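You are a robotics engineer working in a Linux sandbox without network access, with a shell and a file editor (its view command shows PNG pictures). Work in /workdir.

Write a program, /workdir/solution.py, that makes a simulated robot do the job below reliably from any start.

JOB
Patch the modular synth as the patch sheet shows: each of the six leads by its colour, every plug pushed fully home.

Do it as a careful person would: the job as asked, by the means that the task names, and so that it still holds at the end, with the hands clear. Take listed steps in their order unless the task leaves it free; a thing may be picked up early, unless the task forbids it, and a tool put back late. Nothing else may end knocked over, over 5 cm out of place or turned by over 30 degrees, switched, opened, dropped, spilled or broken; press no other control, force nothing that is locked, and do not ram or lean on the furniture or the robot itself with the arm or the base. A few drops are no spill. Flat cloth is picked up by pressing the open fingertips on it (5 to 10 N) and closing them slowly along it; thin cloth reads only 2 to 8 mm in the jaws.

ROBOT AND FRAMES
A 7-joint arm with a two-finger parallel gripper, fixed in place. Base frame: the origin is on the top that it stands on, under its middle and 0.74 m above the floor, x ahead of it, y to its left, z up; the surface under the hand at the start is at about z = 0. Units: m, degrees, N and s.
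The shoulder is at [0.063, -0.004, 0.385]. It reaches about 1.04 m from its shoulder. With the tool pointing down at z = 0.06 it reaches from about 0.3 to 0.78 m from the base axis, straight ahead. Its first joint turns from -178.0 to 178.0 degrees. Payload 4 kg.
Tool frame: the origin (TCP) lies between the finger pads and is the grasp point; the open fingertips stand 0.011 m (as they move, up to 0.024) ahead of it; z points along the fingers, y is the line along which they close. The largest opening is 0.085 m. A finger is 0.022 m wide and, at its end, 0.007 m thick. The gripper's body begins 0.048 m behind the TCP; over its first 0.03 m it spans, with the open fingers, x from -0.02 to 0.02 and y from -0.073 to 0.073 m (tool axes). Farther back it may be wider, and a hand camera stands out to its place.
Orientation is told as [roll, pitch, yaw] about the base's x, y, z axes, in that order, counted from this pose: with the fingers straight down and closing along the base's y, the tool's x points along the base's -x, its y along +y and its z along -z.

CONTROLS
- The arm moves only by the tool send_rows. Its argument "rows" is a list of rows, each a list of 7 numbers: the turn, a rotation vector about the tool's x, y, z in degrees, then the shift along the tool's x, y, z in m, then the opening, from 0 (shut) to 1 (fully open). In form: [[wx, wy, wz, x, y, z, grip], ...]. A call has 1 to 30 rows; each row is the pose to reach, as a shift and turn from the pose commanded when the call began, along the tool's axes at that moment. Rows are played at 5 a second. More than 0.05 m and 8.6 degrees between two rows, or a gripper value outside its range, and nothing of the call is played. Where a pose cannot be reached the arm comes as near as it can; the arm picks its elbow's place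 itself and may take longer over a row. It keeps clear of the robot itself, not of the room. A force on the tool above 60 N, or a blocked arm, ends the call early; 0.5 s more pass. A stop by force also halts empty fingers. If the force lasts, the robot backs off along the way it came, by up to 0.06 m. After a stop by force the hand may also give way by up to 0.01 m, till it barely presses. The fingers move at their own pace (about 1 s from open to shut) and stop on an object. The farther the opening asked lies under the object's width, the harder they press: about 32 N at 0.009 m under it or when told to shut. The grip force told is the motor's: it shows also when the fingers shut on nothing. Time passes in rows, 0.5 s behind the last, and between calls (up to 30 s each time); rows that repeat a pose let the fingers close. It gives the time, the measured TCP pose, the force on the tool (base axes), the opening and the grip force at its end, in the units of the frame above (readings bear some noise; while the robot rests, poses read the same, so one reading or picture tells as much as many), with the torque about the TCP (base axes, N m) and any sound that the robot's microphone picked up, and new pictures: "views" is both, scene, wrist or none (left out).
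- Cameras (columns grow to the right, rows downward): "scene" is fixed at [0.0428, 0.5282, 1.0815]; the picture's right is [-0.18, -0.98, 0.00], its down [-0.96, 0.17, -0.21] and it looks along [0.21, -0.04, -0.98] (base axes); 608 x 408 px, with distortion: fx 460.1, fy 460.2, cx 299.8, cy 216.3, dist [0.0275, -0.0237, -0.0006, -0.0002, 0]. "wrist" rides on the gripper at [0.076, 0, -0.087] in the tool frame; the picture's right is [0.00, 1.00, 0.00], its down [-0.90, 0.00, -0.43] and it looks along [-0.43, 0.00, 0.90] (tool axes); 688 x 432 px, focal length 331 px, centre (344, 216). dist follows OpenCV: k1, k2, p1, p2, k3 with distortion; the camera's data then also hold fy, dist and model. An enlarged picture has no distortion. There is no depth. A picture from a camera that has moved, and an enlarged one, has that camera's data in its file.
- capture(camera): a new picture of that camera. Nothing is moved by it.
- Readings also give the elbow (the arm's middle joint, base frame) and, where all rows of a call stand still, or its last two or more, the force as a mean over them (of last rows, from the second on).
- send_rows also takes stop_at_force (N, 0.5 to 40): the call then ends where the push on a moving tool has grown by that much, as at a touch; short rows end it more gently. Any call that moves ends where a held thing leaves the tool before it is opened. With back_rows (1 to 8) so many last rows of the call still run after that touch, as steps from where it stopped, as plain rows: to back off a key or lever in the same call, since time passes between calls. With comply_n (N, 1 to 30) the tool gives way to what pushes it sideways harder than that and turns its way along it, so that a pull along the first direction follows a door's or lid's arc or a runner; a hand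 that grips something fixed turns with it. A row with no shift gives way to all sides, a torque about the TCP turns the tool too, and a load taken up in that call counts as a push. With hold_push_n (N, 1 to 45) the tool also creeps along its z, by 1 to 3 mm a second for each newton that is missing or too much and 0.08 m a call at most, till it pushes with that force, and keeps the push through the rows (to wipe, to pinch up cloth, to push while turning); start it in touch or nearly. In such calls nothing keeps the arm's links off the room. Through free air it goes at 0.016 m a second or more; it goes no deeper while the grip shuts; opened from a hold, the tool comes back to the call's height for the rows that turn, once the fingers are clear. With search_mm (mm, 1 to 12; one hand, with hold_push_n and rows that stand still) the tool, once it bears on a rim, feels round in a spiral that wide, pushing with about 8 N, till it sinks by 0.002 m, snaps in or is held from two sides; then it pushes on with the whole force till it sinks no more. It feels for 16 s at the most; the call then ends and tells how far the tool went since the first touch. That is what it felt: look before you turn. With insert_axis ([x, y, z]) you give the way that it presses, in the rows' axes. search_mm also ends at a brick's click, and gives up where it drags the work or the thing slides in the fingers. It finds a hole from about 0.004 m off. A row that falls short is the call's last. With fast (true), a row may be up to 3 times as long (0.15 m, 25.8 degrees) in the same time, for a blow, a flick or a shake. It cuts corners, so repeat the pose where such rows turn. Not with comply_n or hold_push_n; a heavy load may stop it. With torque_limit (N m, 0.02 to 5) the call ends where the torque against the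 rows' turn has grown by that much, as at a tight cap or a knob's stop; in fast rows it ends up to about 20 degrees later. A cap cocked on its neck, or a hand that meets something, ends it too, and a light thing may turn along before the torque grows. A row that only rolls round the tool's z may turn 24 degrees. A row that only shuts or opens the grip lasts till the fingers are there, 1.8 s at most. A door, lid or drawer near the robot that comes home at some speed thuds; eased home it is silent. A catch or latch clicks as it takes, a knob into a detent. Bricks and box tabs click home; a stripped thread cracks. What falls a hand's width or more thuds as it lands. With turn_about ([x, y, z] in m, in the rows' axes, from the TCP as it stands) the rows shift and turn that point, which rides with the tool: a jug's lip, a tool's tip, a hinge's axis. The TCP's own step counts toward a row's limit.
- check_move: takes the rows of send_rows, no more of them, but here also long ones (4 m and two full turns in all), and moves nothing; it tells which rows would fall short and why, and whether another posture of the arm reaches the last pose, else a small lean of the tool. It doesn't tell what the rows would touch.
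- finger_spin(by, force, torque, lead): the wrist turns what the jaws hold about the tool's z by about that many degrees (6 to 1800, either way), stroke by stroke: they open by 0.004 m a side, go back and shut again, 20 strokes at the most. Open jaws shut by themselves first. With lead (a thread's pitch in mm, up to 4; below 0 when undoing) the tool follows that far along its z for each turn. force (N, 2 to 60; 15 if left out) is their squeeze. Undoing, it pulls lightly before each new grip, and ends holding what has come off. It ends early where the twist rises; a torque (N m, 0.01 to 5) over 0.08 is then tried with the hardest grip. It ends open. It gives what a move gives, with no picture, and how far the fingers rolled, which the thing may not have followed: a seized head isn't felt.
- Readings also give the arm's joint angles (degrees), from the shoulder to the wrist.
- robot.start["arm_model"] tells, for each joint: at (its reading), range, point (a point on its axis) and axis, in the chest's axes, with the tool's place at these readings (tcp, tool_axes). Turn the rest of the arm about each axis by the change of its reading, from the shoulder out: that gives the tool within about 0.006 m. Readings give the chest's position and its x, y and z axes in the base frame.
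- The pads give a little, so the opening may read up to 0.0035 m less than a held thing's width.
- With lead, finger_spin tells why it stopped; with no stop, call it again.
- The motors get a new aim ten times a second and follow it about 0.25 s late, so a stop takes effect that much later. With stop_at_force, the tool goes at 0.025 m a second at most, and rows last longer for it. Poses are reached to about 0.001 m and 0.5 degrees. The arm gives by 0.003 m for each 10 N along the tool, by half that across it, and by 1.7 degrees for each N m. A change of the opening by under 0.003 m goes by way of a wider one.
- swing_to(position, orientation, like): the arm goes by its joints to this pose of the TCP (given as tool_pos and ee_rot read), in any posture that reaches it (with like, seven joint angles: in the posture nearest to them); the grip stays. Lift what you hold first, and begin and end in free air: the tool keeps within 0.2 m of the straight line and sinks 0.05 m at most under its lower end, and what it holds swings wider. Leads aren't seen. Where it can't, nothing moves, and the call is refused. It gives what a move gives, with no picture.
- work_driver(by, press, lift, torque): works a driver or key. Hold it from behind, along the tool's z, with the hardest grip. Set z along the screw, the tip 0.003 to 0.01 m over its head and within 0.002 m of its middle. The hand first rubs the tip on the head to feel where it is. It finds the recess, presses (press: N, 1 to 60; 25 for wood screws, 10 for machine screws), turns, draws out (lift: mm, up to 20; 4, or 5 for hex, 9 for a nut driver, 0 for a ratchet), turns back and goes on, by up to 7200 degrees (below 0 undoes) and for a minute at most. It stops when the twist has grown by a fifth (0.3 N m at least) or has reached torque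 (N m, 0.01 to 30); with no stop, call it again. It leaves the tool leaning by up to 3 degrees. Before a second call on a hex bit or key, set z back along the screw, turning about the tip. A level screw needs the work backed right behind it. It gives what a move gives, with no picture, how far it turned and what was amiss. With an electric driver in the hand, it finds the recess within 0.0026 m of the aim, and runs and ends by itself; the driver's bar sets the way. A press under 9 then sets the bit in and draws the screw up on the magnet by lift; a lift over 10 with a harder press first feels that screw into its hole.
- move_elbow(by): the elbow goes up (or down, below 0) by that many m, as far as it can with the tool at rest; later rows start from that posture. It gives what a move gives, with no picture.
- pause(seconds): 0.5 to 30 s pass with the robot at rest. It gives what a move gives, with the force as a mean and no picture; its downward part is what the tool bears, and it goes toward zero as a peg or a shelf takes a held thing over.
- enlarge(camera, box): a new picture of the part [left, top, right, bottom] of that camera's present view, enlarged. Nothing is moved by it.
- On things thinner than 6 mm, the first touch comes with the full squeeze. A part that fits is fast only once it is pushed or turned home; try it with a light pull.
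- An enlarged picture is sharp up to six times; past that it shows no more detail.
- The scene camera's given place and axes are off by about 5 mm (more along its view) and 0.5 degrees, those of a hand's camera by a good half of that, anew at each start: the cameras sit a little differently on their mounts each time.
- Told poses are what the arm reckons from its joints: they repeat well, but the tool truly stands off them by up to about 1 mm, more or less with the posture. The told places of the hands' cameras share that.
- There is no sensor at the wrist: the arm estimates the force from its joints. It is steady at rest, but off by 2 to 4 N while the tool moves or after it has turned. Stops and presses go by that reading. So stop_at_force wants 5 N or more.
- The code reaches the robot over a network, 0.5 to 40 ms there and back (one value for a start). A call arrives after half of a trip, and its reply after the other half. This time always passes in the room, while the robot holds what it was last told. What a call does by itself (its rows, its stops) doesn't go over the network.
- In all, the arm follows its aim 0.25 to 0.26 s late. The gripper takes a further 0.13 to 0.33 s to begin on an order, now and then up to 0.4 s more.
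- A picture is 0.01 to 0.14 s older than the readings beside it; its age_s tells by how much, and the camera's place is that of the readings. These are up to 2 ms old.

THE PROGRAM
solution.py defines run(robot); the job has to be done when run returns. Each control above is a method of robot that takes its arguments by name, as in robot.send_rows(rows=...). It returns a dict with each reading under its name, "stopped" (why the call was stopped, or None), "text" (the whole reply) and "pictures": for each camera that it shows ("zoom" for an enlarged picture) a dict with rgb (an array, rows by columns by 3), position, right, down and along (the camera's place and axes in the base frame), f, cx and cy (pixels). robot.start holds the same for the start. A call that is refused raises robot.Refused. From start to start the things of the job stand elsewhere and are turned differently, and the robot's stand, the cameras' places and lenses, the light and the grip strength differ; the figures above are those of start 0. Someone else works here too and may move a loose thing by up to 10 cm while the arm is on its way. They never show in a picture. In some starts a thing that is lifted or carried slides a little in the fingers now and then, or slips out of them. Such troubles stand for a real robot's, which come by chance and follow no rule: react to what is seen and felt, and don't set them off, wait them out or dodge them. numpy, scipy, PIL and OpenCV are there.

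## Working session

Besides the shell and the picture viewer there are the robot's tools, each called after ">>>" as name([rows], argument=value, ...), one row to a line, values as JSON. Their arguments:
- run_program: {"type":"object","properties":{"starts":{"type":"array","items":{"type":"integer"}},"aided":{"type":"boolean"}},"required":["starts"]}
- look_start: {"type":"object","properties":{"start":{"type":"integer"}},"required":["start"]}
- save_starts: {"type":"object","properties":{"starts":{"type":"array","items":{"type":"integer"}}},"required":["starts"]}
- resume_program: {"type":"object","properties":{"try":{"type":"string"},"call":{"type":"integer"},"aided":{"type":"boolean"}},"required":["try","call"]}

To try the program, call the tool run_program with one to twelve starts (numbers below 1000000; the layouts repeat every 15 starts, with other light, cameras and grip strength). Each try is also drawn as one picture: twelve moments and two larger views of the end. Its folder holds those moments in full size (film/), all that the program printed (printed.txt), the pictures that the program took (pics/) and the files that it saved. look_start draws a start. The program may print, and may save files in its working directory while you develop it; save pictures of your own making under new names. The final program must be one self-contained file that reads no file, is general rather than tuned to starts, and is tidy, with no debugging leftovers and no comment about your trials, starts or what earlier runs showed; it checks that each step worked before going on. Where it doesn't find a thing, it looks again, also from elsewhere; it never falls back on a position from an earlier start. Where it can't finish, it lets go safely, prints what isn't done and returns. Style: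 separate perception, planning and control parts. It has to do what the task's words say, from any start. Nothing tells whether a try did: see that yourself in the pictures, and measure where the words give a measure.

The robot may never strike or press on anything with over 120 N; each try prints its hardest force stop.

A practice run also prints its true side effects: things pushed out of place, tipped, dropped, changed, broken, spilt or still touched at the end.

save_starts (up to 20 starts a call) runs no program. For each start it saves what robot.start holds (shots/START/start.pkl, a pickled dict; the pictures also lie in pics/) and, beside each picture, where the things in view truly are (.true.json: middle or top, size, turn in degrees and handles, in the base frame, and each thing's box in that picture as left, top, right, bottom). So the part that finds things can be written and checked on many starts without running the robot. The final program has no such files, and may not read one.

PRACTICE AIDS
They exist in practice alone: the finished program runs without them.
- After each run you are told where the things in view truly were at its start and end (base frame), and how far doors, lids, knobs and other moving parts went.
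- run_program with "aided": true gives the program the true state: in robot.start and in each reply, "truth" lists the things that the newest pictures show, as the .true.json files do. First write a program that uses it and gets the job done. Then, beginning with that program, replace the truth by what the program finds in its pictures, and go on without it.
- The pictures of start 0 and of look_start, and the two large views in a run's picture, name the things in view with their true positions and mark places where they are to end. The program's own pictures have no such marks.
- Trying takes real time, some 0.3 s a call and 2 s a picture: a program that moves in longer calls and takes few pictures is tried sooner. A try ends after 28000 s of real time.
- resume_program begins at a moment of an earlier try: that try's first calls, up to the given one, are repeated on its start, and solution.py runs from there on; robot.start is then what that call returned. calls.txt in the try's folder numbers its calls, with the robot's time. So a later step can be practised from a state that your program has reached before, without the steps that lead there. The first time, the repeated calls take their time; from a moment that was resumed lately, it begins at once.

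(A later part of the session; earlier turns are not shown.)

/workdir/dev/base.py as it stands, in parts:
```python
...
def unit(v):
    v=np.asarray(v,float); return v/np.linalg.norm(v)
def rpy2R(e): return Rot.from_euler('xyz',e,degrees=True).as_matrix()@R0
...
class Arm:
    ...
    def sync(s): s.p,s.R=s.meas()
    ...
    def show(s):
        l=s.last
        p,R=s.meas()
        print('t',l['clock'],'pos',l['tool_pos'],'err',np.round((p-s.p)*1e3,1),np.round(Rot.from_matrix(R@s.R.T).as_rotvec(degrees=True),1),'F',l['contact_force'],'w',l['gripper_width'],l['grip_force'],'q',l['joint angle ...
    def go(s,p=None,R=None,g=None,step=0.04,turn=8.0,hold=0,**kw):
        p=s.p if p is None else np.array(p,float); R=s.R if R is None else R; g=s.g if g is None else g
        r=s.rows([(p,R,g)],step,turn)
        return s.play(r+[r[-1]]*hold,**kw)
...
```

>>> run_program(starts=[0], aided=true)

```text
start 0: the program ran to its end; ended at 15 s after 20 calls; force stops 0; side effects: none; picture: runs/002_start0/film.png
truly, at the start (base frame, m): yellow patch lead middle [0.293, 0.401, 0.012]; yellow patch plug middle [0.161, 0.417, 0.014], turned -97.0 degrees; yellow patch plug middle [0.425, 0.384, 0.014], turned -97.0 degrees; green patch lead middle [0.298, 0.44, 0.012]; green patch plug middle [0.166, 0.457, 0.014], turned -97.0 degrees; green patch plug middle [0.43, 0.424, 0.014], turned -97.0 degrees; red patch lead middle [0.303, 0.48, 0.012]; red patch plug middle [0.171, 0.497, 0.014], turned -97.0 degrees; red patch plug middle [0.435, 0.464, 0.014], turned -97.0 degrees; blue patch lead middle [0.308, 0.52, 0.012]; blue patch plug middle [0.176, 0.536, 0.014], turned -97.0 degrees; blue patch plug middle [0.44, 0.503, 0.014], turned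 -97.0 degrees; orange patch lead middle [0.313, 0.56, 0.012]; orange patch plug middle [0.181, 0.576, 0.014], turned -97.0 degrees; orange patch plug middle [0.445, 0.543, 0.014], turned -97.0 degrees; purple patch lead middle [0.318, 0.599, 0.012]
truly, at the end (base frame, m): yellow patch lead middle [0.293, 0.401, 0.012]; yellow patch plug middle [0.161, 0.417, 0.014], turned -97.0 degrees; yellow patch plug middle [0.425, 0.384, 0.014], turned -97.0 degrees; green patch lead middle [0.298, 0.44, 0.012]; green patch plug middle [0.166, 0.457, 0.014], turned -97.0 degrees; green patch plug middle [0.43, 0.424, 0.014], turned -97.0 degrees; red patch lead middle [0.303, 0.48, 0.012]; red patch plug middle [0.171, 0.497, 0.014], turned -97.0 degrees; red patch plug middle [0.435, 0.464, 0.014], turned -97.0 degrees; blue patch lead middle [0.308, 0.52, 0.012]; blue patch plug middle [0.176, 0.536, 0.014], turned -97.0 degrees; orange patch lead middle [0.313, 0.56, 0.012]; orange patch plug middle [0.181, 0.576, 0.014], turned -97.0 degrees; orange patch plug middle [0.445, 0.543, 0.014], turned -97.0 degrees; purple patch lead middle [0.318, 0.599, 0.012]; purple patch plug middle [0.186, 0.616, 0.014], turned -97.0 degrees
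0.182, 0.415, 0.015], [0.404, 0.387, 0.015], [0.404, 0.387, 0.015]], 'top_z': 0.015}, {'name': 'yellow patch plug', 'centre': [0.161, 0.417, 0.014], 'size': [0.011, 0.011, 0.046], 'yaw': -97.0, 'tilt': 90, 'foot_top_z': [0.008, 0.021]}, {'name': 'yellow patch plug', 'centre': [0.425, 0.384, 0.014], 'size': [0.011, 0.011, 0.046], 'yaw': -97.0, 'tilt': 90, 'foot_top_z': [0.008, 0.021]}, {'name': 'green patch lead', 'centre': [0.298, 0.44, 0.012], 'corners': [[0.187, 0.454, 0.015], [0.187, 0.454, 0.015], [0.409, 0.427, 0.015], [0.409, 0.427, 0.015]], 'top_z': 0.015}, {'name': 'green patch plug', 'centre': [0.166, 0.457, 0.014], 'size': [0.011, 0.011, 0.046], 'yaw': -97.0, 'tilt': 90, 'foot_top_z': [0.008, 0.021]}, {'name': 'green patch plug', 'centre': [0.43, 0.424, 0.014], 'size': [0.011, 0.011, 0.046], 'yaw': -97.0, 'tilt': 90, 'foot_top_z': [0.008, 0.021]}, {'name': 'red patch lead', 'centre': [0.303, 0.48, 0.012], 'corners': [[0.192, 0.494, 0.015], [0.192, 0.494, 0.015], [0.414, 0.466, 0.015], [0.414, 0.466, 0.015]], 'top_z': 0.015}, {'name': 'red patch plug', 'centre': [0.171, 0.497, 0.014], 'size': [0.011, 0.011, 0.046], 'yaw': -97.0, 'tilt': 90, 'foot_top_z': [0.008, 0.021]}, {'name': 'red patch plug', 'centre': [0.435, 0.464, 0.014], 'size': [0.011, 0.011, 0.046], 'yaw': -97.0, 'tilt': 90, 'foot_top_z': [0.008, 0.021]}, {'name': 'blue patch lead', 'centre': [0.308, 0.52, 0.012], 'corners': [[0.197, 0.534, 0.015], [0.197, 0.534, 0.015], [0.419, 0.506, 0.015], [0.419, 0.506, 0.015]], 'top_z': 0.015}, {'name': 'blue patch plug', 'centre': [0.176, 0.536, 0.014], 'size': [0.011, 0.011, 0.046], 'yaw': -97.0, 'tilt': 90, 'foot_top_z': [0.008, 0.021]}, {'name': 'orange patch lead', 'centre': [0.313, 0.56, 0.012], 'corners': [[0.202, 0.573, 0.015], [0.202, 0.573, 0.015], [0.424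, 0.546, 0.015], [0.424, 0.546, 0.015]], 'top_z': 0.015}, {'name': 'orange patch plug', 'centre': [0.181, 0.576, 0.014], 'size': [0.011, 0.011, 0.046], 'yaw': -97.0, 'tilt': 90, 'foot_top_z': [0.008, 0.021]}, {'name': 'orange patch plug', 'centre': [0.445, 0.543, 0.014], 'size': [0.011, 0.011, 0.046], 'yaw': -97.0, 'tilt': 90, 'foot_top_z': [0.008, 0.021]}, {'name': 'purple patch lead', 'centre': [0.318, 0.599, 0.012], 'corners': [[0.207, 0.613, 0.015], [0.207, 0.613, 0.015], [0.429, 0.585, 0.015], [0.429, 0.585, 0.015]], 'top_z': 0.015}, {'name': 'purple patch plug', 'centre': [0.186, 0.616, 0.014], 'size': [0.011, 0.011, 0.046], 'yaw': -97.0, 'tilt': 90, 'foot_top_z': [0.008, 0.021]}]
```

```bash
cd /workdir; ls -R runs/002_start0; cut -c1-600 runs/002_start0/printed.txt | head -70; cat runs/002_start0/calls.txt | cut -c1-200 | head
```

```text
runs/002_start0:
calls.txt
film
film.png
pics
printed.txt
solution.py

runs/002_start0/film:
00_0s.png
01_0s.png
02_5s.png
03_5s.png
04_5s.png
05_13s.png
06_13s.png
07_15s.png
08_15s.png
09_15s.png
10_15s.png
11_15s.png

runs/002_start0/pics:
000_scene.json
000_scene.png
000_wrist.json
000_wrist.png
002_wrist.json
002_wrist.png
003_zoom.json
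003_zoom.png
005_wrist.json
005_wrist.png
006_zoom.json
006_zoom.png
009_wrist.json
009_wrist.png
010_zoom.json
010_zoom.png
012_wrist.json
012_wrist.png
013_zoom.json
013_zoom.png
015_wrist.json
015_wrist.png
016_zoom.json
016_zoom.png
019_wrist.json
019_wrist.png
021_wrist.json
021_wrist.png
022_scene.json
022_scene.png
/workdir/runs/002_start0
['stopped', 'text', 'clock', 'tool_pos', 'ee_rot', 'contact_force', 'moment', 'gripper_width', 'grip_force', 'joint angles', 'elbow', 'chest position', 'chest axes', 'truth', 'pictures', 'arm_model']
t 1.9 pos [0.3312, 0.2199, 0.1884] err [-0.1 -0.1 -0.4] [ 0.  -0.   0.1] F [1.4, 1.0, 1.0] w 0.0851 0.1 q [19.7, 39.7, -13.1, 102.2, -5.3, 60.8, 152.0] None 
taken
['stopped', 'text', 'taken', 'truth', 'pictures'] {'position': array([0.2994, 0.2199, 0.3   ]), 'right': array([-2.e-03,  1.e+00, -1.e-04]), 'down': array([1.    , 0.002 , 0.0014]), 'along': array([ 1.4e-03, -1.0e-04, -1.0e+00]), 'f': 330.8, 'cx': 344.0, 'cy': 216.0, 'age_s': 0.137}
3.32 times; it has an f, cx and cy of its own
['stopped', 'text', '3.32 times; it has an f, cx and cy of its own', 'truth', 'pictures'] {'position': array([0.2994, 0.2199, 0.3   ]), 'right': array([-2.1e-03,  1.0e+00, -2.0e-04]), 'down': array([1.    , 0.0021, 0.0014]), 'along': array([ 1.4e-03, -1.0e-04, -1.0e+00]), 'f': 1099.1, 'cx': 344.0, 'cy': 219.3, 'age_s': 0.124, 'rgb': (432, 688, 3)}
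t 3.5 pos [0.3608, 0.1499, 0.1287] err [-0.5 -0.1 -0.1] [ 0.  -0.1  0.1] F [-0.1, -0.3, 3.2] w 0.0851 0.1 q [11.5, 46.3, -11.3, 103.9, -0.8, 54.1, 159.7] None 
taken
['stopped', 'text', 'taken', 'truth', 'pictures'] {'position': array([0.3295, 0.1496, 0.2404]), 'right': array([-0.0027,  1.    , -0.    ]), 'down': array([1.    , 0.0027, 0.0018]), 'along': array([ 0.0018, -0.    , -1.    ]), 'f': 330.8, 'cx': 344.0, 'cy': 216.0, 'age_s': 0.11}
3.32 times; it has an f, cx and cy of its own
['stopped', 'text', '3.32 times; it has an f, cx and cy of its own', 'truth', 'pictures'] {'position': array([0.3295, 0.1496, 0.2404]), 'right': array([-0.0027,  1.    , -0.    ]), 'down': array([1.    , 0.0027, 0.0018]), 'along': array([ 0.0018, -0.    , -1.    ]), 'f': 1099.1, 'cx': 344.0, 'cy': 219.3, 'age_s': 0.13, 'rgb': (432, 688, 3)}
t 5.3 pos [0.3607, 0.2804, 0.129] err [-0.6  0.4  0.2] [ 0.  -0.1  0.1] F [1.2, 0.1, 2.8] w 0.0851 0.1 q [25.3, 50.9, -12.3, 91.6, -5.4, 59.4, 148.8] None 
taken
['stopped', 'text', 'taken', 'truth', 'pictures'] {'position': array([0.3292, 0.28  , 0.2405]), 'right': array([-2.5e-03,  1.0e+00, -2.0e-04]), 'down': array([1.    , 0.0025, 0.0016]), 'along': array([ 1.6e-03, -2.0e-04, -1.0e+00]), 'f': 330.8, 'cx': 344.0, 'cy': 216.0, 'age_s': 0.117}
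3.32 times; it has an f, cx and cy of its own
['stopped', 'text', '3.32 times; it has an f, cx and cy of its own', 'truth', 'pictures'] {'position': array([0.3292, 0.28  , 0.2405]), 'right': array([-2.5e-03,  1.0e+00, -2.0e-04]), 'down': array([1.    , 0.0025, 0.0016]), 'along': array([ 1.6e-03, -2.0e-04, -1.0e+00]), 'f': 1099.1, 'cx': 344.0, 'cy': 219.3, 'age_s': 0.137, 'rgb': (432, 688, 3)}
t 7.4 pos [0.3307, 0.4903, 0.2292] err [-0.6  0.3  0.4] [-0.   0.   0.1] F [0.7, -0.7, 0.9] w 0.0851 0.1 q [44.8, 55.7, -13.7, 57.0, -9.1, 83.4, 128.2] None 
taken
['stopped', 'text', 'taken', 'truth', 'pictures'] {'position': array([0.2992, 0.4899, 0.341 ]), 'right': array([-3.1e-03,  1.0e+00, -6.0e-04]), 'down': array([1.    , 0.0031, 0.0016]), 'along': array([ 1.6e-03, -6.0e-04, -1.0e+00]), 'f': 330.8, 'cx': 344.0, 'cy': 216.0, 'age_s': 0.115}
3.32 times; it has an f, cx and cy of its own
['stopped', 'text', '3.32 times; it has an f, cx and cy of its own', 'truth', 'pictures'] {'position': array([0.2992, 0.4899, 0.341 ]), 'right': array([-3.1e-03,  1.0e+00, -5.0e-04]), 'down': array([1.    , 0.0031, 0.0015]), 'along': array([ 1.6e-03, -5.0e-04, -1.0e+00]), 'f': 1099.1, 'cx': 344.0, 'cy': 219.3, 'age_s': 0.135, 'rgb': (432, 688, 3)}
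[{'name': 'yellow patch lead', 'centre': [0.293, 0.401, 0.012], 'corners': [[0.182, 0.415, 0.015], [0.182, 0.415, 0.015], [0.404, 0.387, 0.015], [0.404, 0.387, 0.015]], 'top_z': 0.015}, {'name': 'yellow patch plug', 'centre': [0.161, 0.417, 0.014], 'size': [0.011, 0.011, 0.046], 'yaw': -97.0, 'tilt': 90, 'foot_top_z': [0.008, 0.021]}, {'name': 'yellow patch plug', 'centre': [0.425, 0.384, 0.014], 'size': [0.011, 0.011, 0.046], 'yaw': -97.0, 'tilt': 90, 'foot_top_z': [0.008, 0.021]}, {'name': 'green patch lead', 'centre': [0.298, 0.44, 0.012], 'corners': [[0.187, 0.454, 0.015], [0.187, 0.454, 0
t 9.6 pos [0.4562, 0.3842, 0.0791] err [-0.1  0.2  0.3] [ 0.  -0.1  0.1] F [2.0, -1.9, 1.9] w 0.0851 0.0 q [31.6, 69.9, -11.0, 54.6, -4.8, 76.4, 144.8] None 
{'position': array([0.4249, 0.3838, 0.1906]), 'right': array([-2.9e-03,  1.0e+00, -5.0e-04]), 'down': array([1.    , 0.0029, 0.0018]), 'along': array([ 1.8e-03, -4.0e-04, -1.0e+00]), 'f': 1190.7, 'cx': 344.0, 'cy': 216.0, 'age_s': 0.133, 'rgb': (432, 688, 3)}
t 12.6 pos [0.4564, 0.384, 0.0789] err [0.1 0.  0.1] [ 0.  -0.1  0.1] F [1.6, -1.7, 2.0] w 0.011 0.1 q [31.6, 69.8, -11.0, 54.6, -4.8, 76.4, 144.8] None 
clock: 12.6
tool_pos: [0.4564, 0.384, 0.0789]
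ee_rot: [0.0, 25.3, 0.1]
contact_force: [1.6, -1.7, 2.0]
mean force: [1.72, -1.76, 2.02]
moment: [0.31, -0.06, -0.28]
gripper_width: 0.011
grip_force: 0.1
joint angles: [31.6, 69.8, -11.0, 54.6, -4.8, 76.4, 144.8]
elbow: [0.399, 0.2019, 0.5311]
joints allow a turn about the tool's z of: [350.0, -50.0]
chest position: [0.0001, -0.0, 0.3846]
chest axes: [[1.0, 0.0, 0.0], [0.0, 1.0, 0.0], [0.0, 0.0, 1.0]]
t 14.9 pos [0.2999, 0.5001, 0.2003] err [-0.1  0.1  0.3] [0.1 0.1 0.1] F [-1.4, 0.1, 1.2] w 0.0 23.1 q [62.4, 44.5, -3.1, 79.6, 2.4, 56.0, 114.1] None 
[{'name': 'yellow patch lead', 'centre': [0.293, 0.401, 0.012], 'corners': [[0.182, 0.415, 0.015], [0.182, 0.415, 0.015], [0.404, 0.387, 0.015], [0.404, 0.387, 0.015]], 'top_z': 0.015}, {'name': 'yellow patch plug', 'centre': [0.161, 0.417, 0.014], 'size': [0.011, 0.011, 0.046], 'yaw': -97.0, 'tilt': 90, 'foot_top_z': [0.008, 0.021]}, {'name': 'yellow patch plug', 'centre': [0.425, 0.384, 0.014], 'size': [0.011, 0.011, 0.046], 'yaw': -97.0, 'tilt': 90, 'foot_top_z': [0.008, 0.021]}, {'name': 'green patch lead', 'centre': [0.298, 0.44, 0.012], 'corners': [[0.187, 0.454, 0.015], [0.187, 0.454, 0
1 1.9 s send_rows
2 1.9 s capture
3 2.0 s enlarge
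4 3.5 s send_rows
5 3.5 s capture
6 3.5 s enlarge
7 5.3 s send_rows
8 5.3 s capture
9 5.3 s enlarge
10 7.4 s send_rows
```

```bash
cd /workdir; cat > dev/mont.py <<'EOF'
import sys,cv2,numpy as np,glob,os
def mont(files,out,cols=3,scale=1.0,label=True):
    ims=[]
    for f in files:
        im=cv2.imread(f) if isinstance(f,str) else f
        h,w=int(432*scale),int(688*scale)
        k=min(h/im.shape[0],w/im.shape[1])
        im=cv2.resize(im,None,fx=k,fy=k,interpolation=cv2.INTER_AREA)[:h,:w]
        c=np.zeros((h,w,3),np.uint8); c[:im.shape[0],:im.shape[1]]=im
        if label and isinstance(f,str): cv2.putText(c,os.path.basename(f)[:-4],(4,14),0,0.5,(255,0,255),1)
        ims.append(c)
    while len(ims)%cols: ims.append(np.zeros_like(ims[0]))
    cv2.imwrite(out,np.vstack([np.hstack(ims[j:j+cols]) for j in range(0,len(ims),cols)]))
if __name__=='__main__':
    mont(sys.argv[3:],'/workdir/tmp/m.png',int(sys.argv[1]),float(sys.argv[2]))
EOF
cd runs/002_start0/pics; python3 /workdir/dev/mont.py 2 1 002_wrist.png 005_wrist.png 006_zoom.png 012_wrist.png 016_zoom.png 019_wrist.png
```

```text
(no output)
```

View /workdir/tmp/m.png

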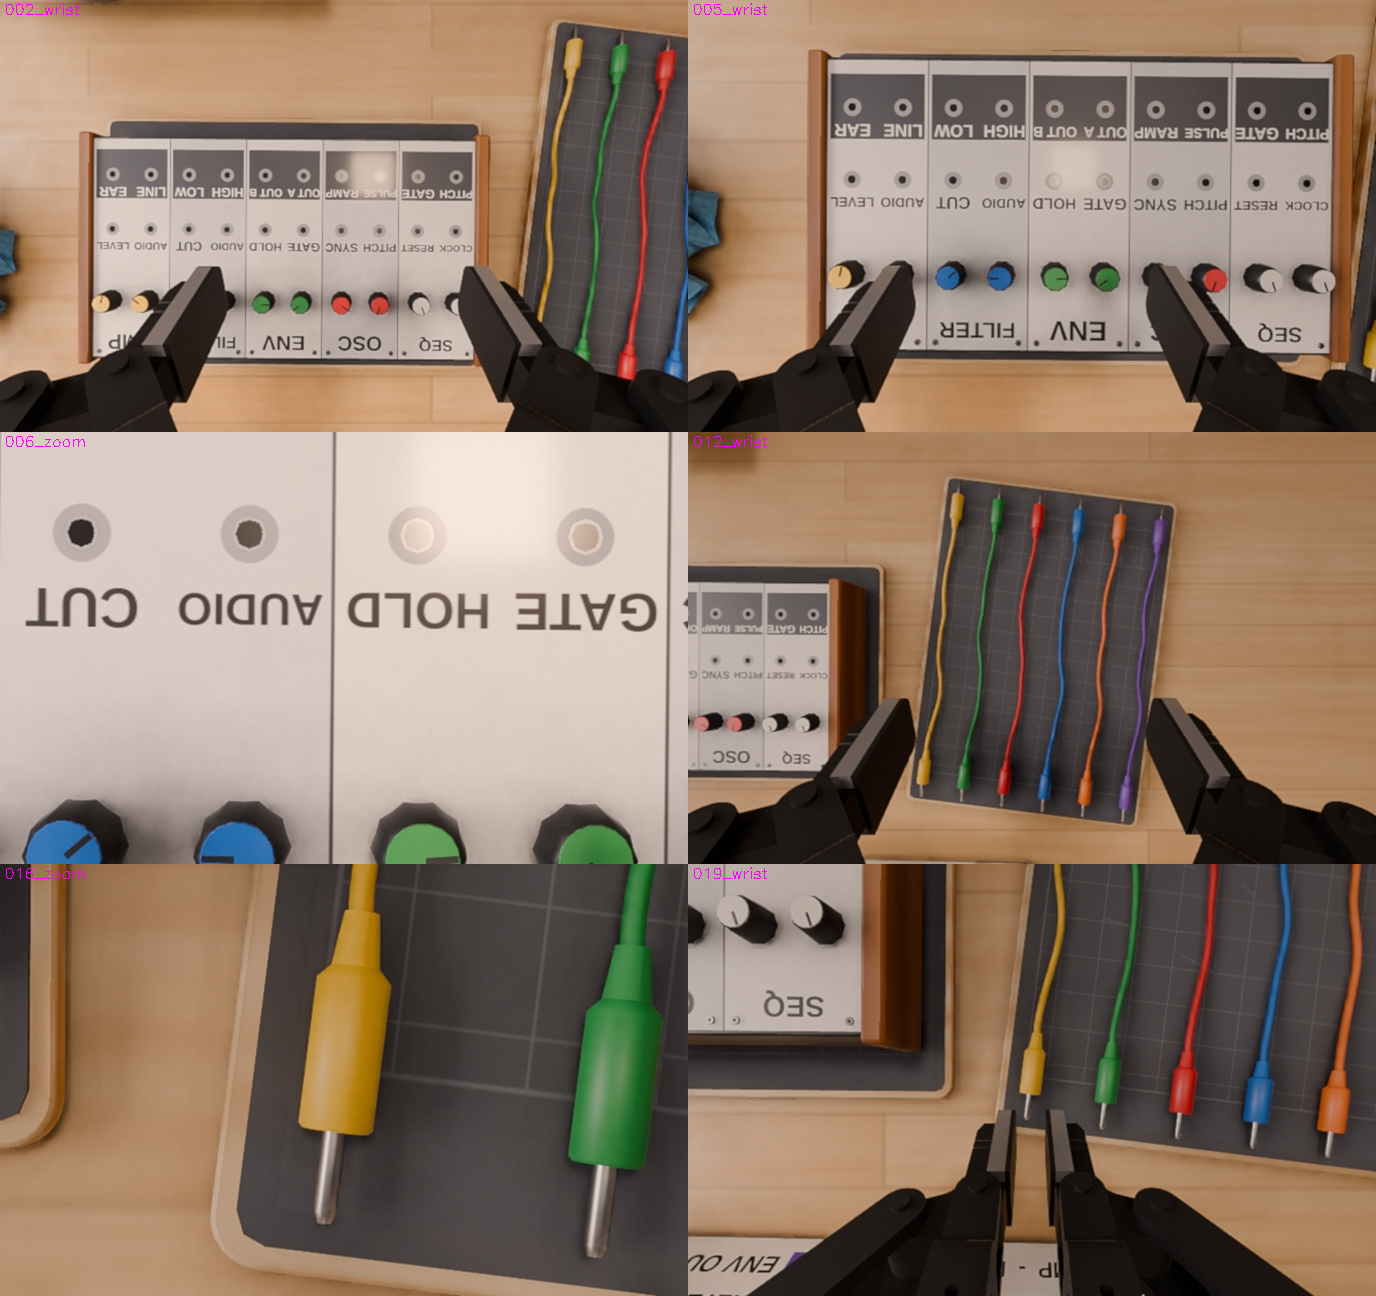

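```bash
cd /workdir; cat > dev/e2.py <<'EOF'
UP=np.array([0,0,1.])
def plugR(a,y,th):
    th=np.radians(th); n=np.cross(y,a)
    z=a*np.cos(th)-n*np.sin(th); return np.column_stack([np.cross(y,z),y,z])
def tr(r,col):
    for t in r.get('truth',[]):
        if col in t['name']: print('   ',{k:v for k,v in t.items() if k not in('size','box')})
def run(robot):
    a=Arm(robot)
    th=25
    ax=np.array([np.cos(np.radians(-7)),np.sin(np.radians(-7)),0])
    F=np.array([0.425,0.384,0.014])+0.009*ax
    y=np.cross(ax,UP)
    R=plugR(ax,y,th); print(R)
    C=F-0.013*ax-0.0045*UP
    p=C-R@np.array([-0.011,0,0.024])
    Ft=R.T@(F-p); print(Ft)
    a.go((0.33,0.40,0.3),g=0.3)
    a.go(R=rpy2R([0,0,-90]))
    a.go(R=rpy2R([0,0,-187]))
    a.go(p+0.1*UP,R)
    a.go(p+0.03*UP,R,hold=2,views='both')
    a.go(p,R,step=0.005,hold=3,views='wrist')
    a.go(g=0,hold=5,views='wrist'); tr(a.last,'yellow')
    a.go(p+0.05*UP,step=0.02,views='both'); tr(a.last,'yellow')
    robot.enlarge(camera='wrist',box=[264,180,424,280])
    J=np.array([0.3110,0.246,0.057])
    lean=unit([0.5,1,0])
    R2=plugR(-UP,np.cross(lean,UP),th)
    a.go(np.array([0.36,0.36,0.13])-R2@Ft,R2,views='both'); tr(a.last,'yellow')
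    a.go(J+0.06*UP-R2@Ft,R2,views='both'); tr(a.last,'yellow')
    a.go(J+0.019*UP-R2@Ft,R2,step=0.01,hold=3,views='both'); tr(a.last,'yellow')
    robot.enlarge(camera='wrist',box=[264,180,424,280])
    at=R2.T@-UP
    a.last=robot.send_rows(rows=[[0,0,0,0,0,0,0]]*10,hold_push_n=15,search_mm=5,insert_axis=list(at),views='both'); print(a.last['text']); tr(a.last,'yellow')
    robot.enlarge(camera='wrist',box=[264,180,424,280])
    a.last=robot.send_rows(rows=[[0,0,0,0,0,0,0]]*3); a.show()
    a.sync()
    a.go(g=0.25,hold=3,views='wrist'); tr(a.last,'yellow')
    a.go(a.p-0.06*R2[:,2]+0.03*lean,step=0.01,views='both'); tr(a.last,'yellow')
    a.go(a.p+0.1*UP+0.1*lean,views='both'); tr(a.last,'yellow')
EOF
cat dev/base.py dev/e2.py > solution.py
```

```text
(no output)
```

>>> run_program(starts=[0], aided=true)

```text
start 0: the program ran to its end; ended at 36 s after 19 calls; force stops 0; side effects: none; picture: runs/003_start0/film.png
truly, at the start (base frame, m): yellow patch lead middle [0.293, 0.401, 0.012]; yellow patch plug middle [0.161, 0.417, 0.014], turned -97.0 degrees; yellow patch plug middle [0.425, 0.384, 0.014], turned -97.0 degrees; green patch lead middle [0.298, 0.44, 0.012]; green patch plug middle [0.166, 0.457, 0.014], turned -97.0 degrees; green patch plug middle [0.43, 0.424, 0.014], turned -97.0 degrees; red patch lead middle [0.303, 0.48, 0.012]; red patch plug middle [0.171, 0.497, 0.014], turned -97.0 degrees; red patch plug middle [0.435, 0.464, 0.014], turned -97.0 degrees; blue patch lead middle [0.308, 0.52, 0.012]; blue patch plug middle [0.176, 0.536, 0.014], turned -97.0 degrees; blue patch plug middle [0.44, 0.503, 0.014], turned -97.0 degrees; orange patch lead middle [0.313, 0.56, 0.012]; orange patch plug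 middle [0.181, 0.576, 0.014], turned -97.0 degrees; orange patch plug middle [0.445, 0.543, 0.014], turned -97.0 degrees; purple patch lead middle [0.318, 0.599, 0.012]
truly, at the end (base frame, m): yellow patch lead middle [0.242, 0.26, 0.068]; yellow patch plug middle [0.21, 0.343, 0.008], turned -175.0 degrees; yellow patch plug middle [0.312, 0.247, 0.064], turned -15.0 degrees; green patch lead middle [0.298, 0.44, 0.012]; green patch plug middle [0.166, 0.457, 0.014], turned -97.0 degrees; green patch plug middle [0.43, 0.424, 0.014], turned -97.0 degrees; red patch lead middle [0.303, 0.48, 0.012]; red patch plug middle [0.171, 0.497, 0.014], turned -97.0 degrees; red patch plug middle [0.435, 0.464, 0.014], turned -97.0 degrees; blue patch lead middle [0.308, 0.52, 0.012]; blue patch plug middle [0.176, 0.536, 0.014], turned -97.0 degrees; blue patch plug middle [0.44, 0.503, 0.014], turned -97.0 degrees; orange patch lead middle [0.313, 0.56, 0.012]; orange patch plug middle [0.181, 0.576, 0.014], turned -97.0 degrees; orange patch plug middle [0.445, 0.543, 0.014], turned -97.0 degrees; purple patch lead middle [0.318, 0.599, 0.012]
.0, 0.0], [0.0, 0.0, 1.0]]
heard: snap
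stopped in row 10: it sank and bears again, or is held from two sides; the commanded pose is now the measured one
    {'name': 'yellow patch lead', 'centre': [0.242, 0.26, 0.068], 'corners': [[0.207, 0.323, 0.014], [0.204, 0.272, 0.036], [0.301, 0.245, 0.109], [0.313, 0.248, 0.089]], 'top_z': 0.109}
    {'name': 'yellow patch plug', 'centre': [0.21, 0.343, 0.008], 'yaw': -175.0, 'tilt': 73, 'foot_top_z': [-0.006, 0.022]}
    {'name': 'yellow patch plug', 'centre': [0.312, 0.247, 0.064], 'yaw': -15.0, 'tilt': 1, 'foot_top_z': [0.041, 0.087]}
t 30.4 pos [0.319, 0.2612, 0.0845] err [  1.    1.2 -21.6] [-1.9  0.9  0.8] F [0.1, -5.0, 3.8] w 0.0106 31.4 q [47.5, 54.6, -4.4, 94.6, 11.3, 58.0, 4.9] None 
t 32.2 pos [0.319, 0.2612, 0.0844] err [ 0.   0.  -0.1] [0. 0. 0.] F [-0.3, -5.0, 3.4] w 0.0217 0.1 q [47.5, 54.6, -4.4, 94.6, 11.3, 58.0, 4.9] None 
    {'name': 'yellow patch lead', 'centre': [0.242, 0.26, 0.068], 'corners': [[0.207, 0.323, 0.014], [0.204, 0.272, 0.036], [0.3, 0.245, 0.109], [0.313, 0.247, 0.089]], 'top_z': 0.109}
    {'name': 'yellow patch plug', 'centre': [0.21, 0.343, 0.008], 'yaw': -175.0, 'tilt': 73, 'foot_top_z': [-0.006, 0.022]}
    {'name': 'yellow patch plug', 'centre': [0.312, 0.247, 0.064], 'yaw': -15.0, 'tilt': 1, 'foot_top_z': [0.041, 0.087]}
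t 34.3 pos [0.3438, 0.3107, 0.1387] err [ 0.  -0.  -0.2] [-0.   0.   0.1] F [-2.1, -4.5, 5.5] w 0.0217 0.0 q [48.6, 53.3, -5.3, 82.1, 9.9, 71.7, 6.1] None 
    {'name': 'yellow patch lead', 'centre': [0.242, 0.26, 0.068], 'corners': [[0.207, 0.323, 0.014], [0.204, 0.272, 0.036], [0.3, 0.245, 0.109], [0.313, 0.247, 0.089]], 'top_z': 0.109}
    {'name': 'yellow patch plug', 'centre': [0.21, 0.343, 0.008], 'yaw': -175.0, 'tilt': 73, 'foot_top_z': [-0.006, 0.022]}
    {'name': 'yellow patch plug', 'centre': [0.312, 0.247, 0.064], 'yaw': -15.0, 'tilt': 1, 'foot_top_z': [0.041, 0.087]}
t 35.6 pos [0.3879, 0.4003, 0.2383] err [-0.6  0.1 -0.6] [ 0.   0.1 -0. ] F [-0.9, -5.9, 5.5] w 0.0217 0.0 q [51.4, 58.0, -5.5, 49.8, 8.7, 99.2, 8.2] None 
    {'name': 'yellow patch lead', 'centre': [0.242, 0.26, 0.068], 'corners': [[0.207, 0.323, 0.014], [0.204, 0.272, 0.036], [0.3, 0.245, 0.109], [0.313, 0.247, 0.089]], 'top_z': 0.109}
    {'name': 'yellow patch plug', 'centre': [0.21, 0.343, 0.008], 'yaw': -175.0, 'tilt': 73, 'foot_top_z': [-0.006, 0.022]}
    {'name': 'yellow patch plug', 'centre': [0.312, 0.247, 0.064], 'yaw': -15.0, 'tilt': 1, 'foot_top_z': [0.041, 0.087]}
```

```bash
cd /workdir; cut -c1-260 runs/003_start0/printed.txt | head -50; cd runs/003_start0/pics; ls *.png
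```

```text
[[ 0.41946813 -0.12186934  0.89955231]
 [-0.05150421 -0.99254615 -0.11045113]
 [ 0.90630779  0.         -0.42261826]]
[-1.42757756e-03  1.32351139e-19  3.38802191e-02]
t 1.6 pos [0.33, 0.3995, 0.3001] err [ 0.  -0.5  0.1] [ 0.1  0.2 -0.2] F [0.1, -0.3, 0.4] w 0.0251 0.0 q [48.5, 29.5, -11.1, 88.1, 5.9, 63.0, 118.9] None 
t 4.6 pos [0.33, 0.4002, 0.3002] err [0.  0.2 0.2] [0.1 0.2 0. ] F [-1.1, -4.2, 3.7] w 0.0251 0.1 q [62.3, 28.9, 10.2, 88.6, -5.7, 63.0, 39.3] None 
t 7.7 pos [0.3297, 0.3997, 0.3003] err [-0.3 -0.3  0.3] [ 0.1 -0.1 -0.3] F [-1.9, -5.1, 7.1] w 0.0251 0.2 q [78.3, 31.2, 35.3, 89.6, -19.3, 65.2, -46.1] None 
t 10.0 pos [0.4042, 0.3869, 0.1295] err [ 0.1  0.3 -0.1] [ 0.1  0.1 -0.2] F [-4.2, -2.5, 6.9] w 0.0251 0.0 q [121.4, 87.6, 65.0, 108.7, -12.1, 17.3, -92.2] None 
t 11.3 pos [0.4042, 0.3864, 0.0597] err [ 0.1 -0.2  0.1] [ 0.   0.2 -0.2] F [-3.5, -2.0, 6.1] w 0.0251 0.0 q [121.0, 96.1, 61.4, 103.8, -16.0, 17.6, -96.4] None 
t 13.7 pos [0.404, 0.3865, 0.0296] err [-0.1 -0.1 -0. ] [ 0.   0.2 -0.2] F [-2.7, -2.5, 7.3] w 0.0251 0.0 q [120.9, 99.8, 60.3, 101.0, -17.5, 18.4, -98.4] None 
t 16.0 pos [0.404, 0.3865, 0.0296] err [-0.1 -0.1 -0. ] [ 0.   0.2 -0.2] F [-3.2, -2.8, 7.6] w 0.0106 31.7 q [120.9, 99.8, 60.3, 101.0, -17.5, 18.4, -98.4] None 
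    {'name': 'yellow patch lead', 'centre': [0.293, 0.401, 0.012], 'corners': [[0.182, 0.415, 0.015], [0.182, 0.415, 0.015], [0.404, 0.387, 0.015], [0.404, 0.387, 0.015]], 'top_z': 0.015}
    {'name': 'yellow patch plug', 'centre': [0.425, 0.384, 0.014], 'yaw': -97.0, 'tilt': 90, 'foot_top_z': [0.008, 0.021]}
t 17.1 pos [0.4044, 0.3867, 0.0799] err [0.3 0.1 0.3] [-0.1 -0.1 -0.1] F [-3.2, -1.9, 6.3] w 0.0106 31.6 q [121.2, 94.0, 62.6, 105.4, -15.4, 17.5, -94.8] None 
    {'name': 'yellow patch lead', 'centre': [0.298, 0.4, 0.036], 'corners': [[0.189, 0.414, 0.015], [0.189, 0.414, 0.015], [0.405, 0.387, 0.065], [0.405, 0.387, 0.065]], 'top_z': 0.065}
    {'name': 'yellow patch plug', 'centre': [0.425, 0.384, 0.065], 'yaw': -97.0, 'tilt': 90, 'foot_top_z': [0.058, 0.071]}
t 20.8 pos [0.3668, 0.3737, 0.1609] err [-0.2 -0.3  0.8] [ 0.  -0.   0.2] F [-2.1, -6.1, 4.4] w 0.0106 31.9 q [50.7, 56.8, -5.2, 67.3, 8.2, 81.0, 5.9] None 
    {'name': 'yellow patch lead', 'centre': [0.288, 0.365, 0.126], 'corners': [[0.224, 0.385, 0.042], [0.224, 0.385, 0.042], [0.361, 0.36, 0.165], [0.361, 0.36, 0.165]], 'top_z': 0.183}
    {'name': 'yellow patch plug', 'centre': [0.211, 0.391, 0.026], 'yaw': -129.0, 'tilt': 43, 'foot_top_z': [0.005, 0.048]}
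    {'name': 'yellow patch plug', 'centre': [0.36, 0.36, 0.14], 'yaw': -15.0, 'tilt': 1, 'foot_top_z': [0.117, 0.163]}
t 22.1 pos [0.3183, 0.2597, 0.1473] err [ 0.3 -0.3  0.2] [ 0.1 -0.   0.1] F [-1.9, -3.9, 4.6] w 0.0106 32.0 q [46.5, 46.0, -5.2, 96.9, 10.2, 62.0, 5.8] None 
    {'name': 'yellow patch lead', 'centre': [0.253, 0.272, 0.108], 'corners': [[0.22, 0.329, 0.027], [0.22, 0.329, 0.027], [0.31, 0.246, 0.16], [0.312, 0.246, 0.151]], 'top_z': 0.169}
    {'name': 'yellow patch plug', 'centre': [0.217, 0.345, 0.014], 'yaw': -161.0, 'tilt': 53, 'foot_top_z': [-0.005, 0.034]}
    {'name': 'yellow patch plug', 'centre': [0.312, 0.246, 0.126], 'yaw': -15.0, 'tilt': 1, 'foot_top_z': [0.103, 0.149]}
t 24.3 pos [0.3178, 0.26, 0.106] err [-0.2  0.  -0.1] [-0.   0.   0.1] F [-1.6, -5.0, 4.4] w 0.0106 31.9 q [46.9, 50.7, -4.8, 97.2, 10.8, 57.2, 5.0] None 
    {'name': 'yellow patch lead', 'centre': [0.245, 0.261, 0.078], 'corners': [[0.211, 0.322, 0.014], [0.211, 0.275, 0.036], [0.306, 0.245, 0.126], [0.311, 0.246, 0.11]], 'top_z': 0.129}
    {'name': 'yellow patch plug', 'centre': [0.212, 0.342, 0.008], 'yaw': -170.0, 'tilt': 74, 'foot_top_z': [-0.006, 0.022]}
    {'name': 'yellow patch plug', 'centre': [0.311, 0.246, 0.085], 'yaw': -15.0, 'tilt': 1, 'foot_top_z': [0.062, 0.108]}
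clock: 29.3
tool_pos: [0.319, 0.2612, 0.0845]
ee_rot: [0.0, -27.1, -115.8]
contact_force: [0.7, -5.1, 4.0]
mean force: [-0.06, -5.42, 9.72]
moment: [0.48, -0.39, 0.04]
gripper_width: 0.0106
grip_force: 32.2
joint angles: [47.6, 54.6, -4.4, 94.6, 11.3, 58.0, 4.9]
elbow: [0.295, 0.249, 0.629]
joints allow a turn about the tool's z of: [250.0, -210.0]
the tool went since the first touch: [0.0006, 0.0012, -0.006]
chest position: [0.0001, -0.0, 0.3846]
chest axes: [[1.0, 0.0, 0.0], [0.0, 1.0, 0.0], [0.0, 0.0, 1.0]]
heard: snap
stopped in row 10: it sank and bears again, or is held from two sides; the commanded pose is now the measured one
    {'name': 'yellow patch lead', 'centre': [0.242, 0.26, 0.068], 'corners': [[0.207, 0.323, 0.014], [0.204, 0.272, 0.036], [0.301, 0.245, 0.109], [0.313, 0.248, 0.089]], 'top_z': 0.109}
    {'name': 'yellow patch plug', 'centre': [0.21, 0.343, 0.008], 'yaw': -175.0, 'tilt': 73, 'foot_top_z': [-0.006, 0.022]}
    {'name': 'yellow patch plug', 'centre': [0.312, 0.247, 0.064], 'yaw': -15.0, 'tilt': 1, 'foot_top_z': [0.041, 0.087]}
t 30.4 pos [0.319, 0.2612, 0.0845] err [  1.    1.2 -21.6] [-1.9  0.9  0.8] F [0.1, -5.0, 3.8] w 0.0106 31.4 q [47.5, 54.6, -4.4, 94.6, 11.3, 58.0, 4.9] None 
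t 32.2 pos [0.319, 0.2612, 0.0844] err [ 0.   0.  -0.1] [0. 0. 0.] F [-0.3, -5.0, 3.4] w 0.0217 0.1 q [47.5, 54.6, -4.4, 94.6, 11.3, 58.0, 4.9] None 
    {'name': 'yellow patch lead', 'centre': [0.242, 0.26, 0.068], 'corners': [[0.207, 0.323, 0.014], [0.204, 0.272, 0.036], [0.3, 0.245, 0.109], [0.313, 0.247, 0.089]], 'top_z': 0.109}
000_scene.png
000_wrist.png
006_scene.png
006_wrist.png
007_wrist.png
008_wrist.png
009_scene.png
009_wrist.png
010_zoom.png
011_scene.png
011_wrist.png
012_scene.png
012_wrist.png
013_scene.png
013_wrist.png
014_zoom.png
015_scene.png
015_wrist.png
016_zoom.png
018_wrist.png
019_scene.png
019_wrist.png
020_scene.png
020_wrist.png
```

View /workdir/runs/003_start0/film.png

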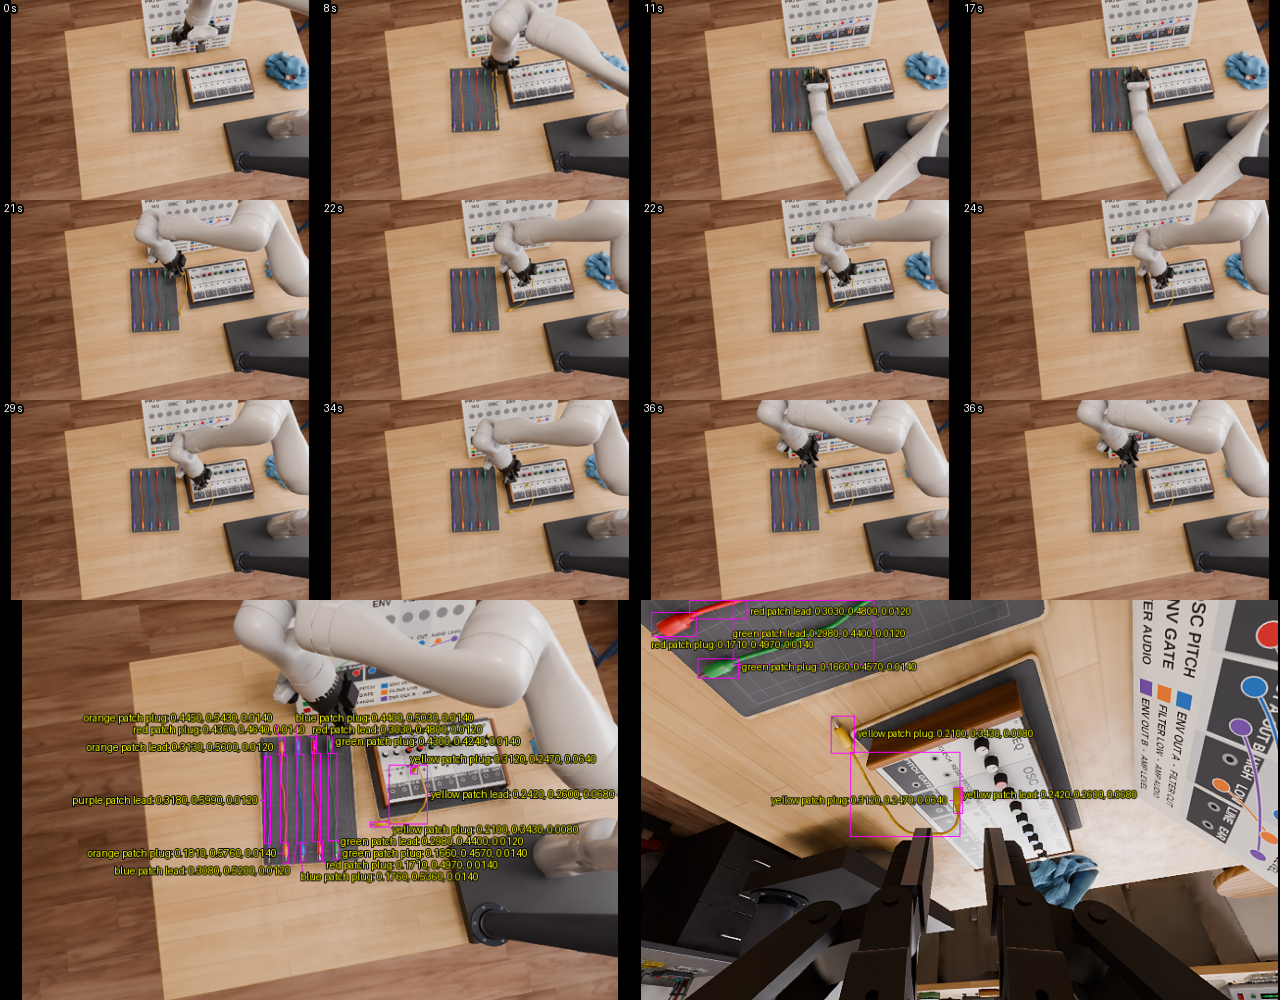

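```bash
cd /workdir/runs/003_start0/pics; python3 /workdir/dev/mont.py 3 0.9 006_wrist.png 008_wrist.png 010_zoom.png 011_wrist.png 013_wrist.png 014_zoom.png 016_zoom.png 019_wrist.png 009_scene.png
```

```text
(no output)
```

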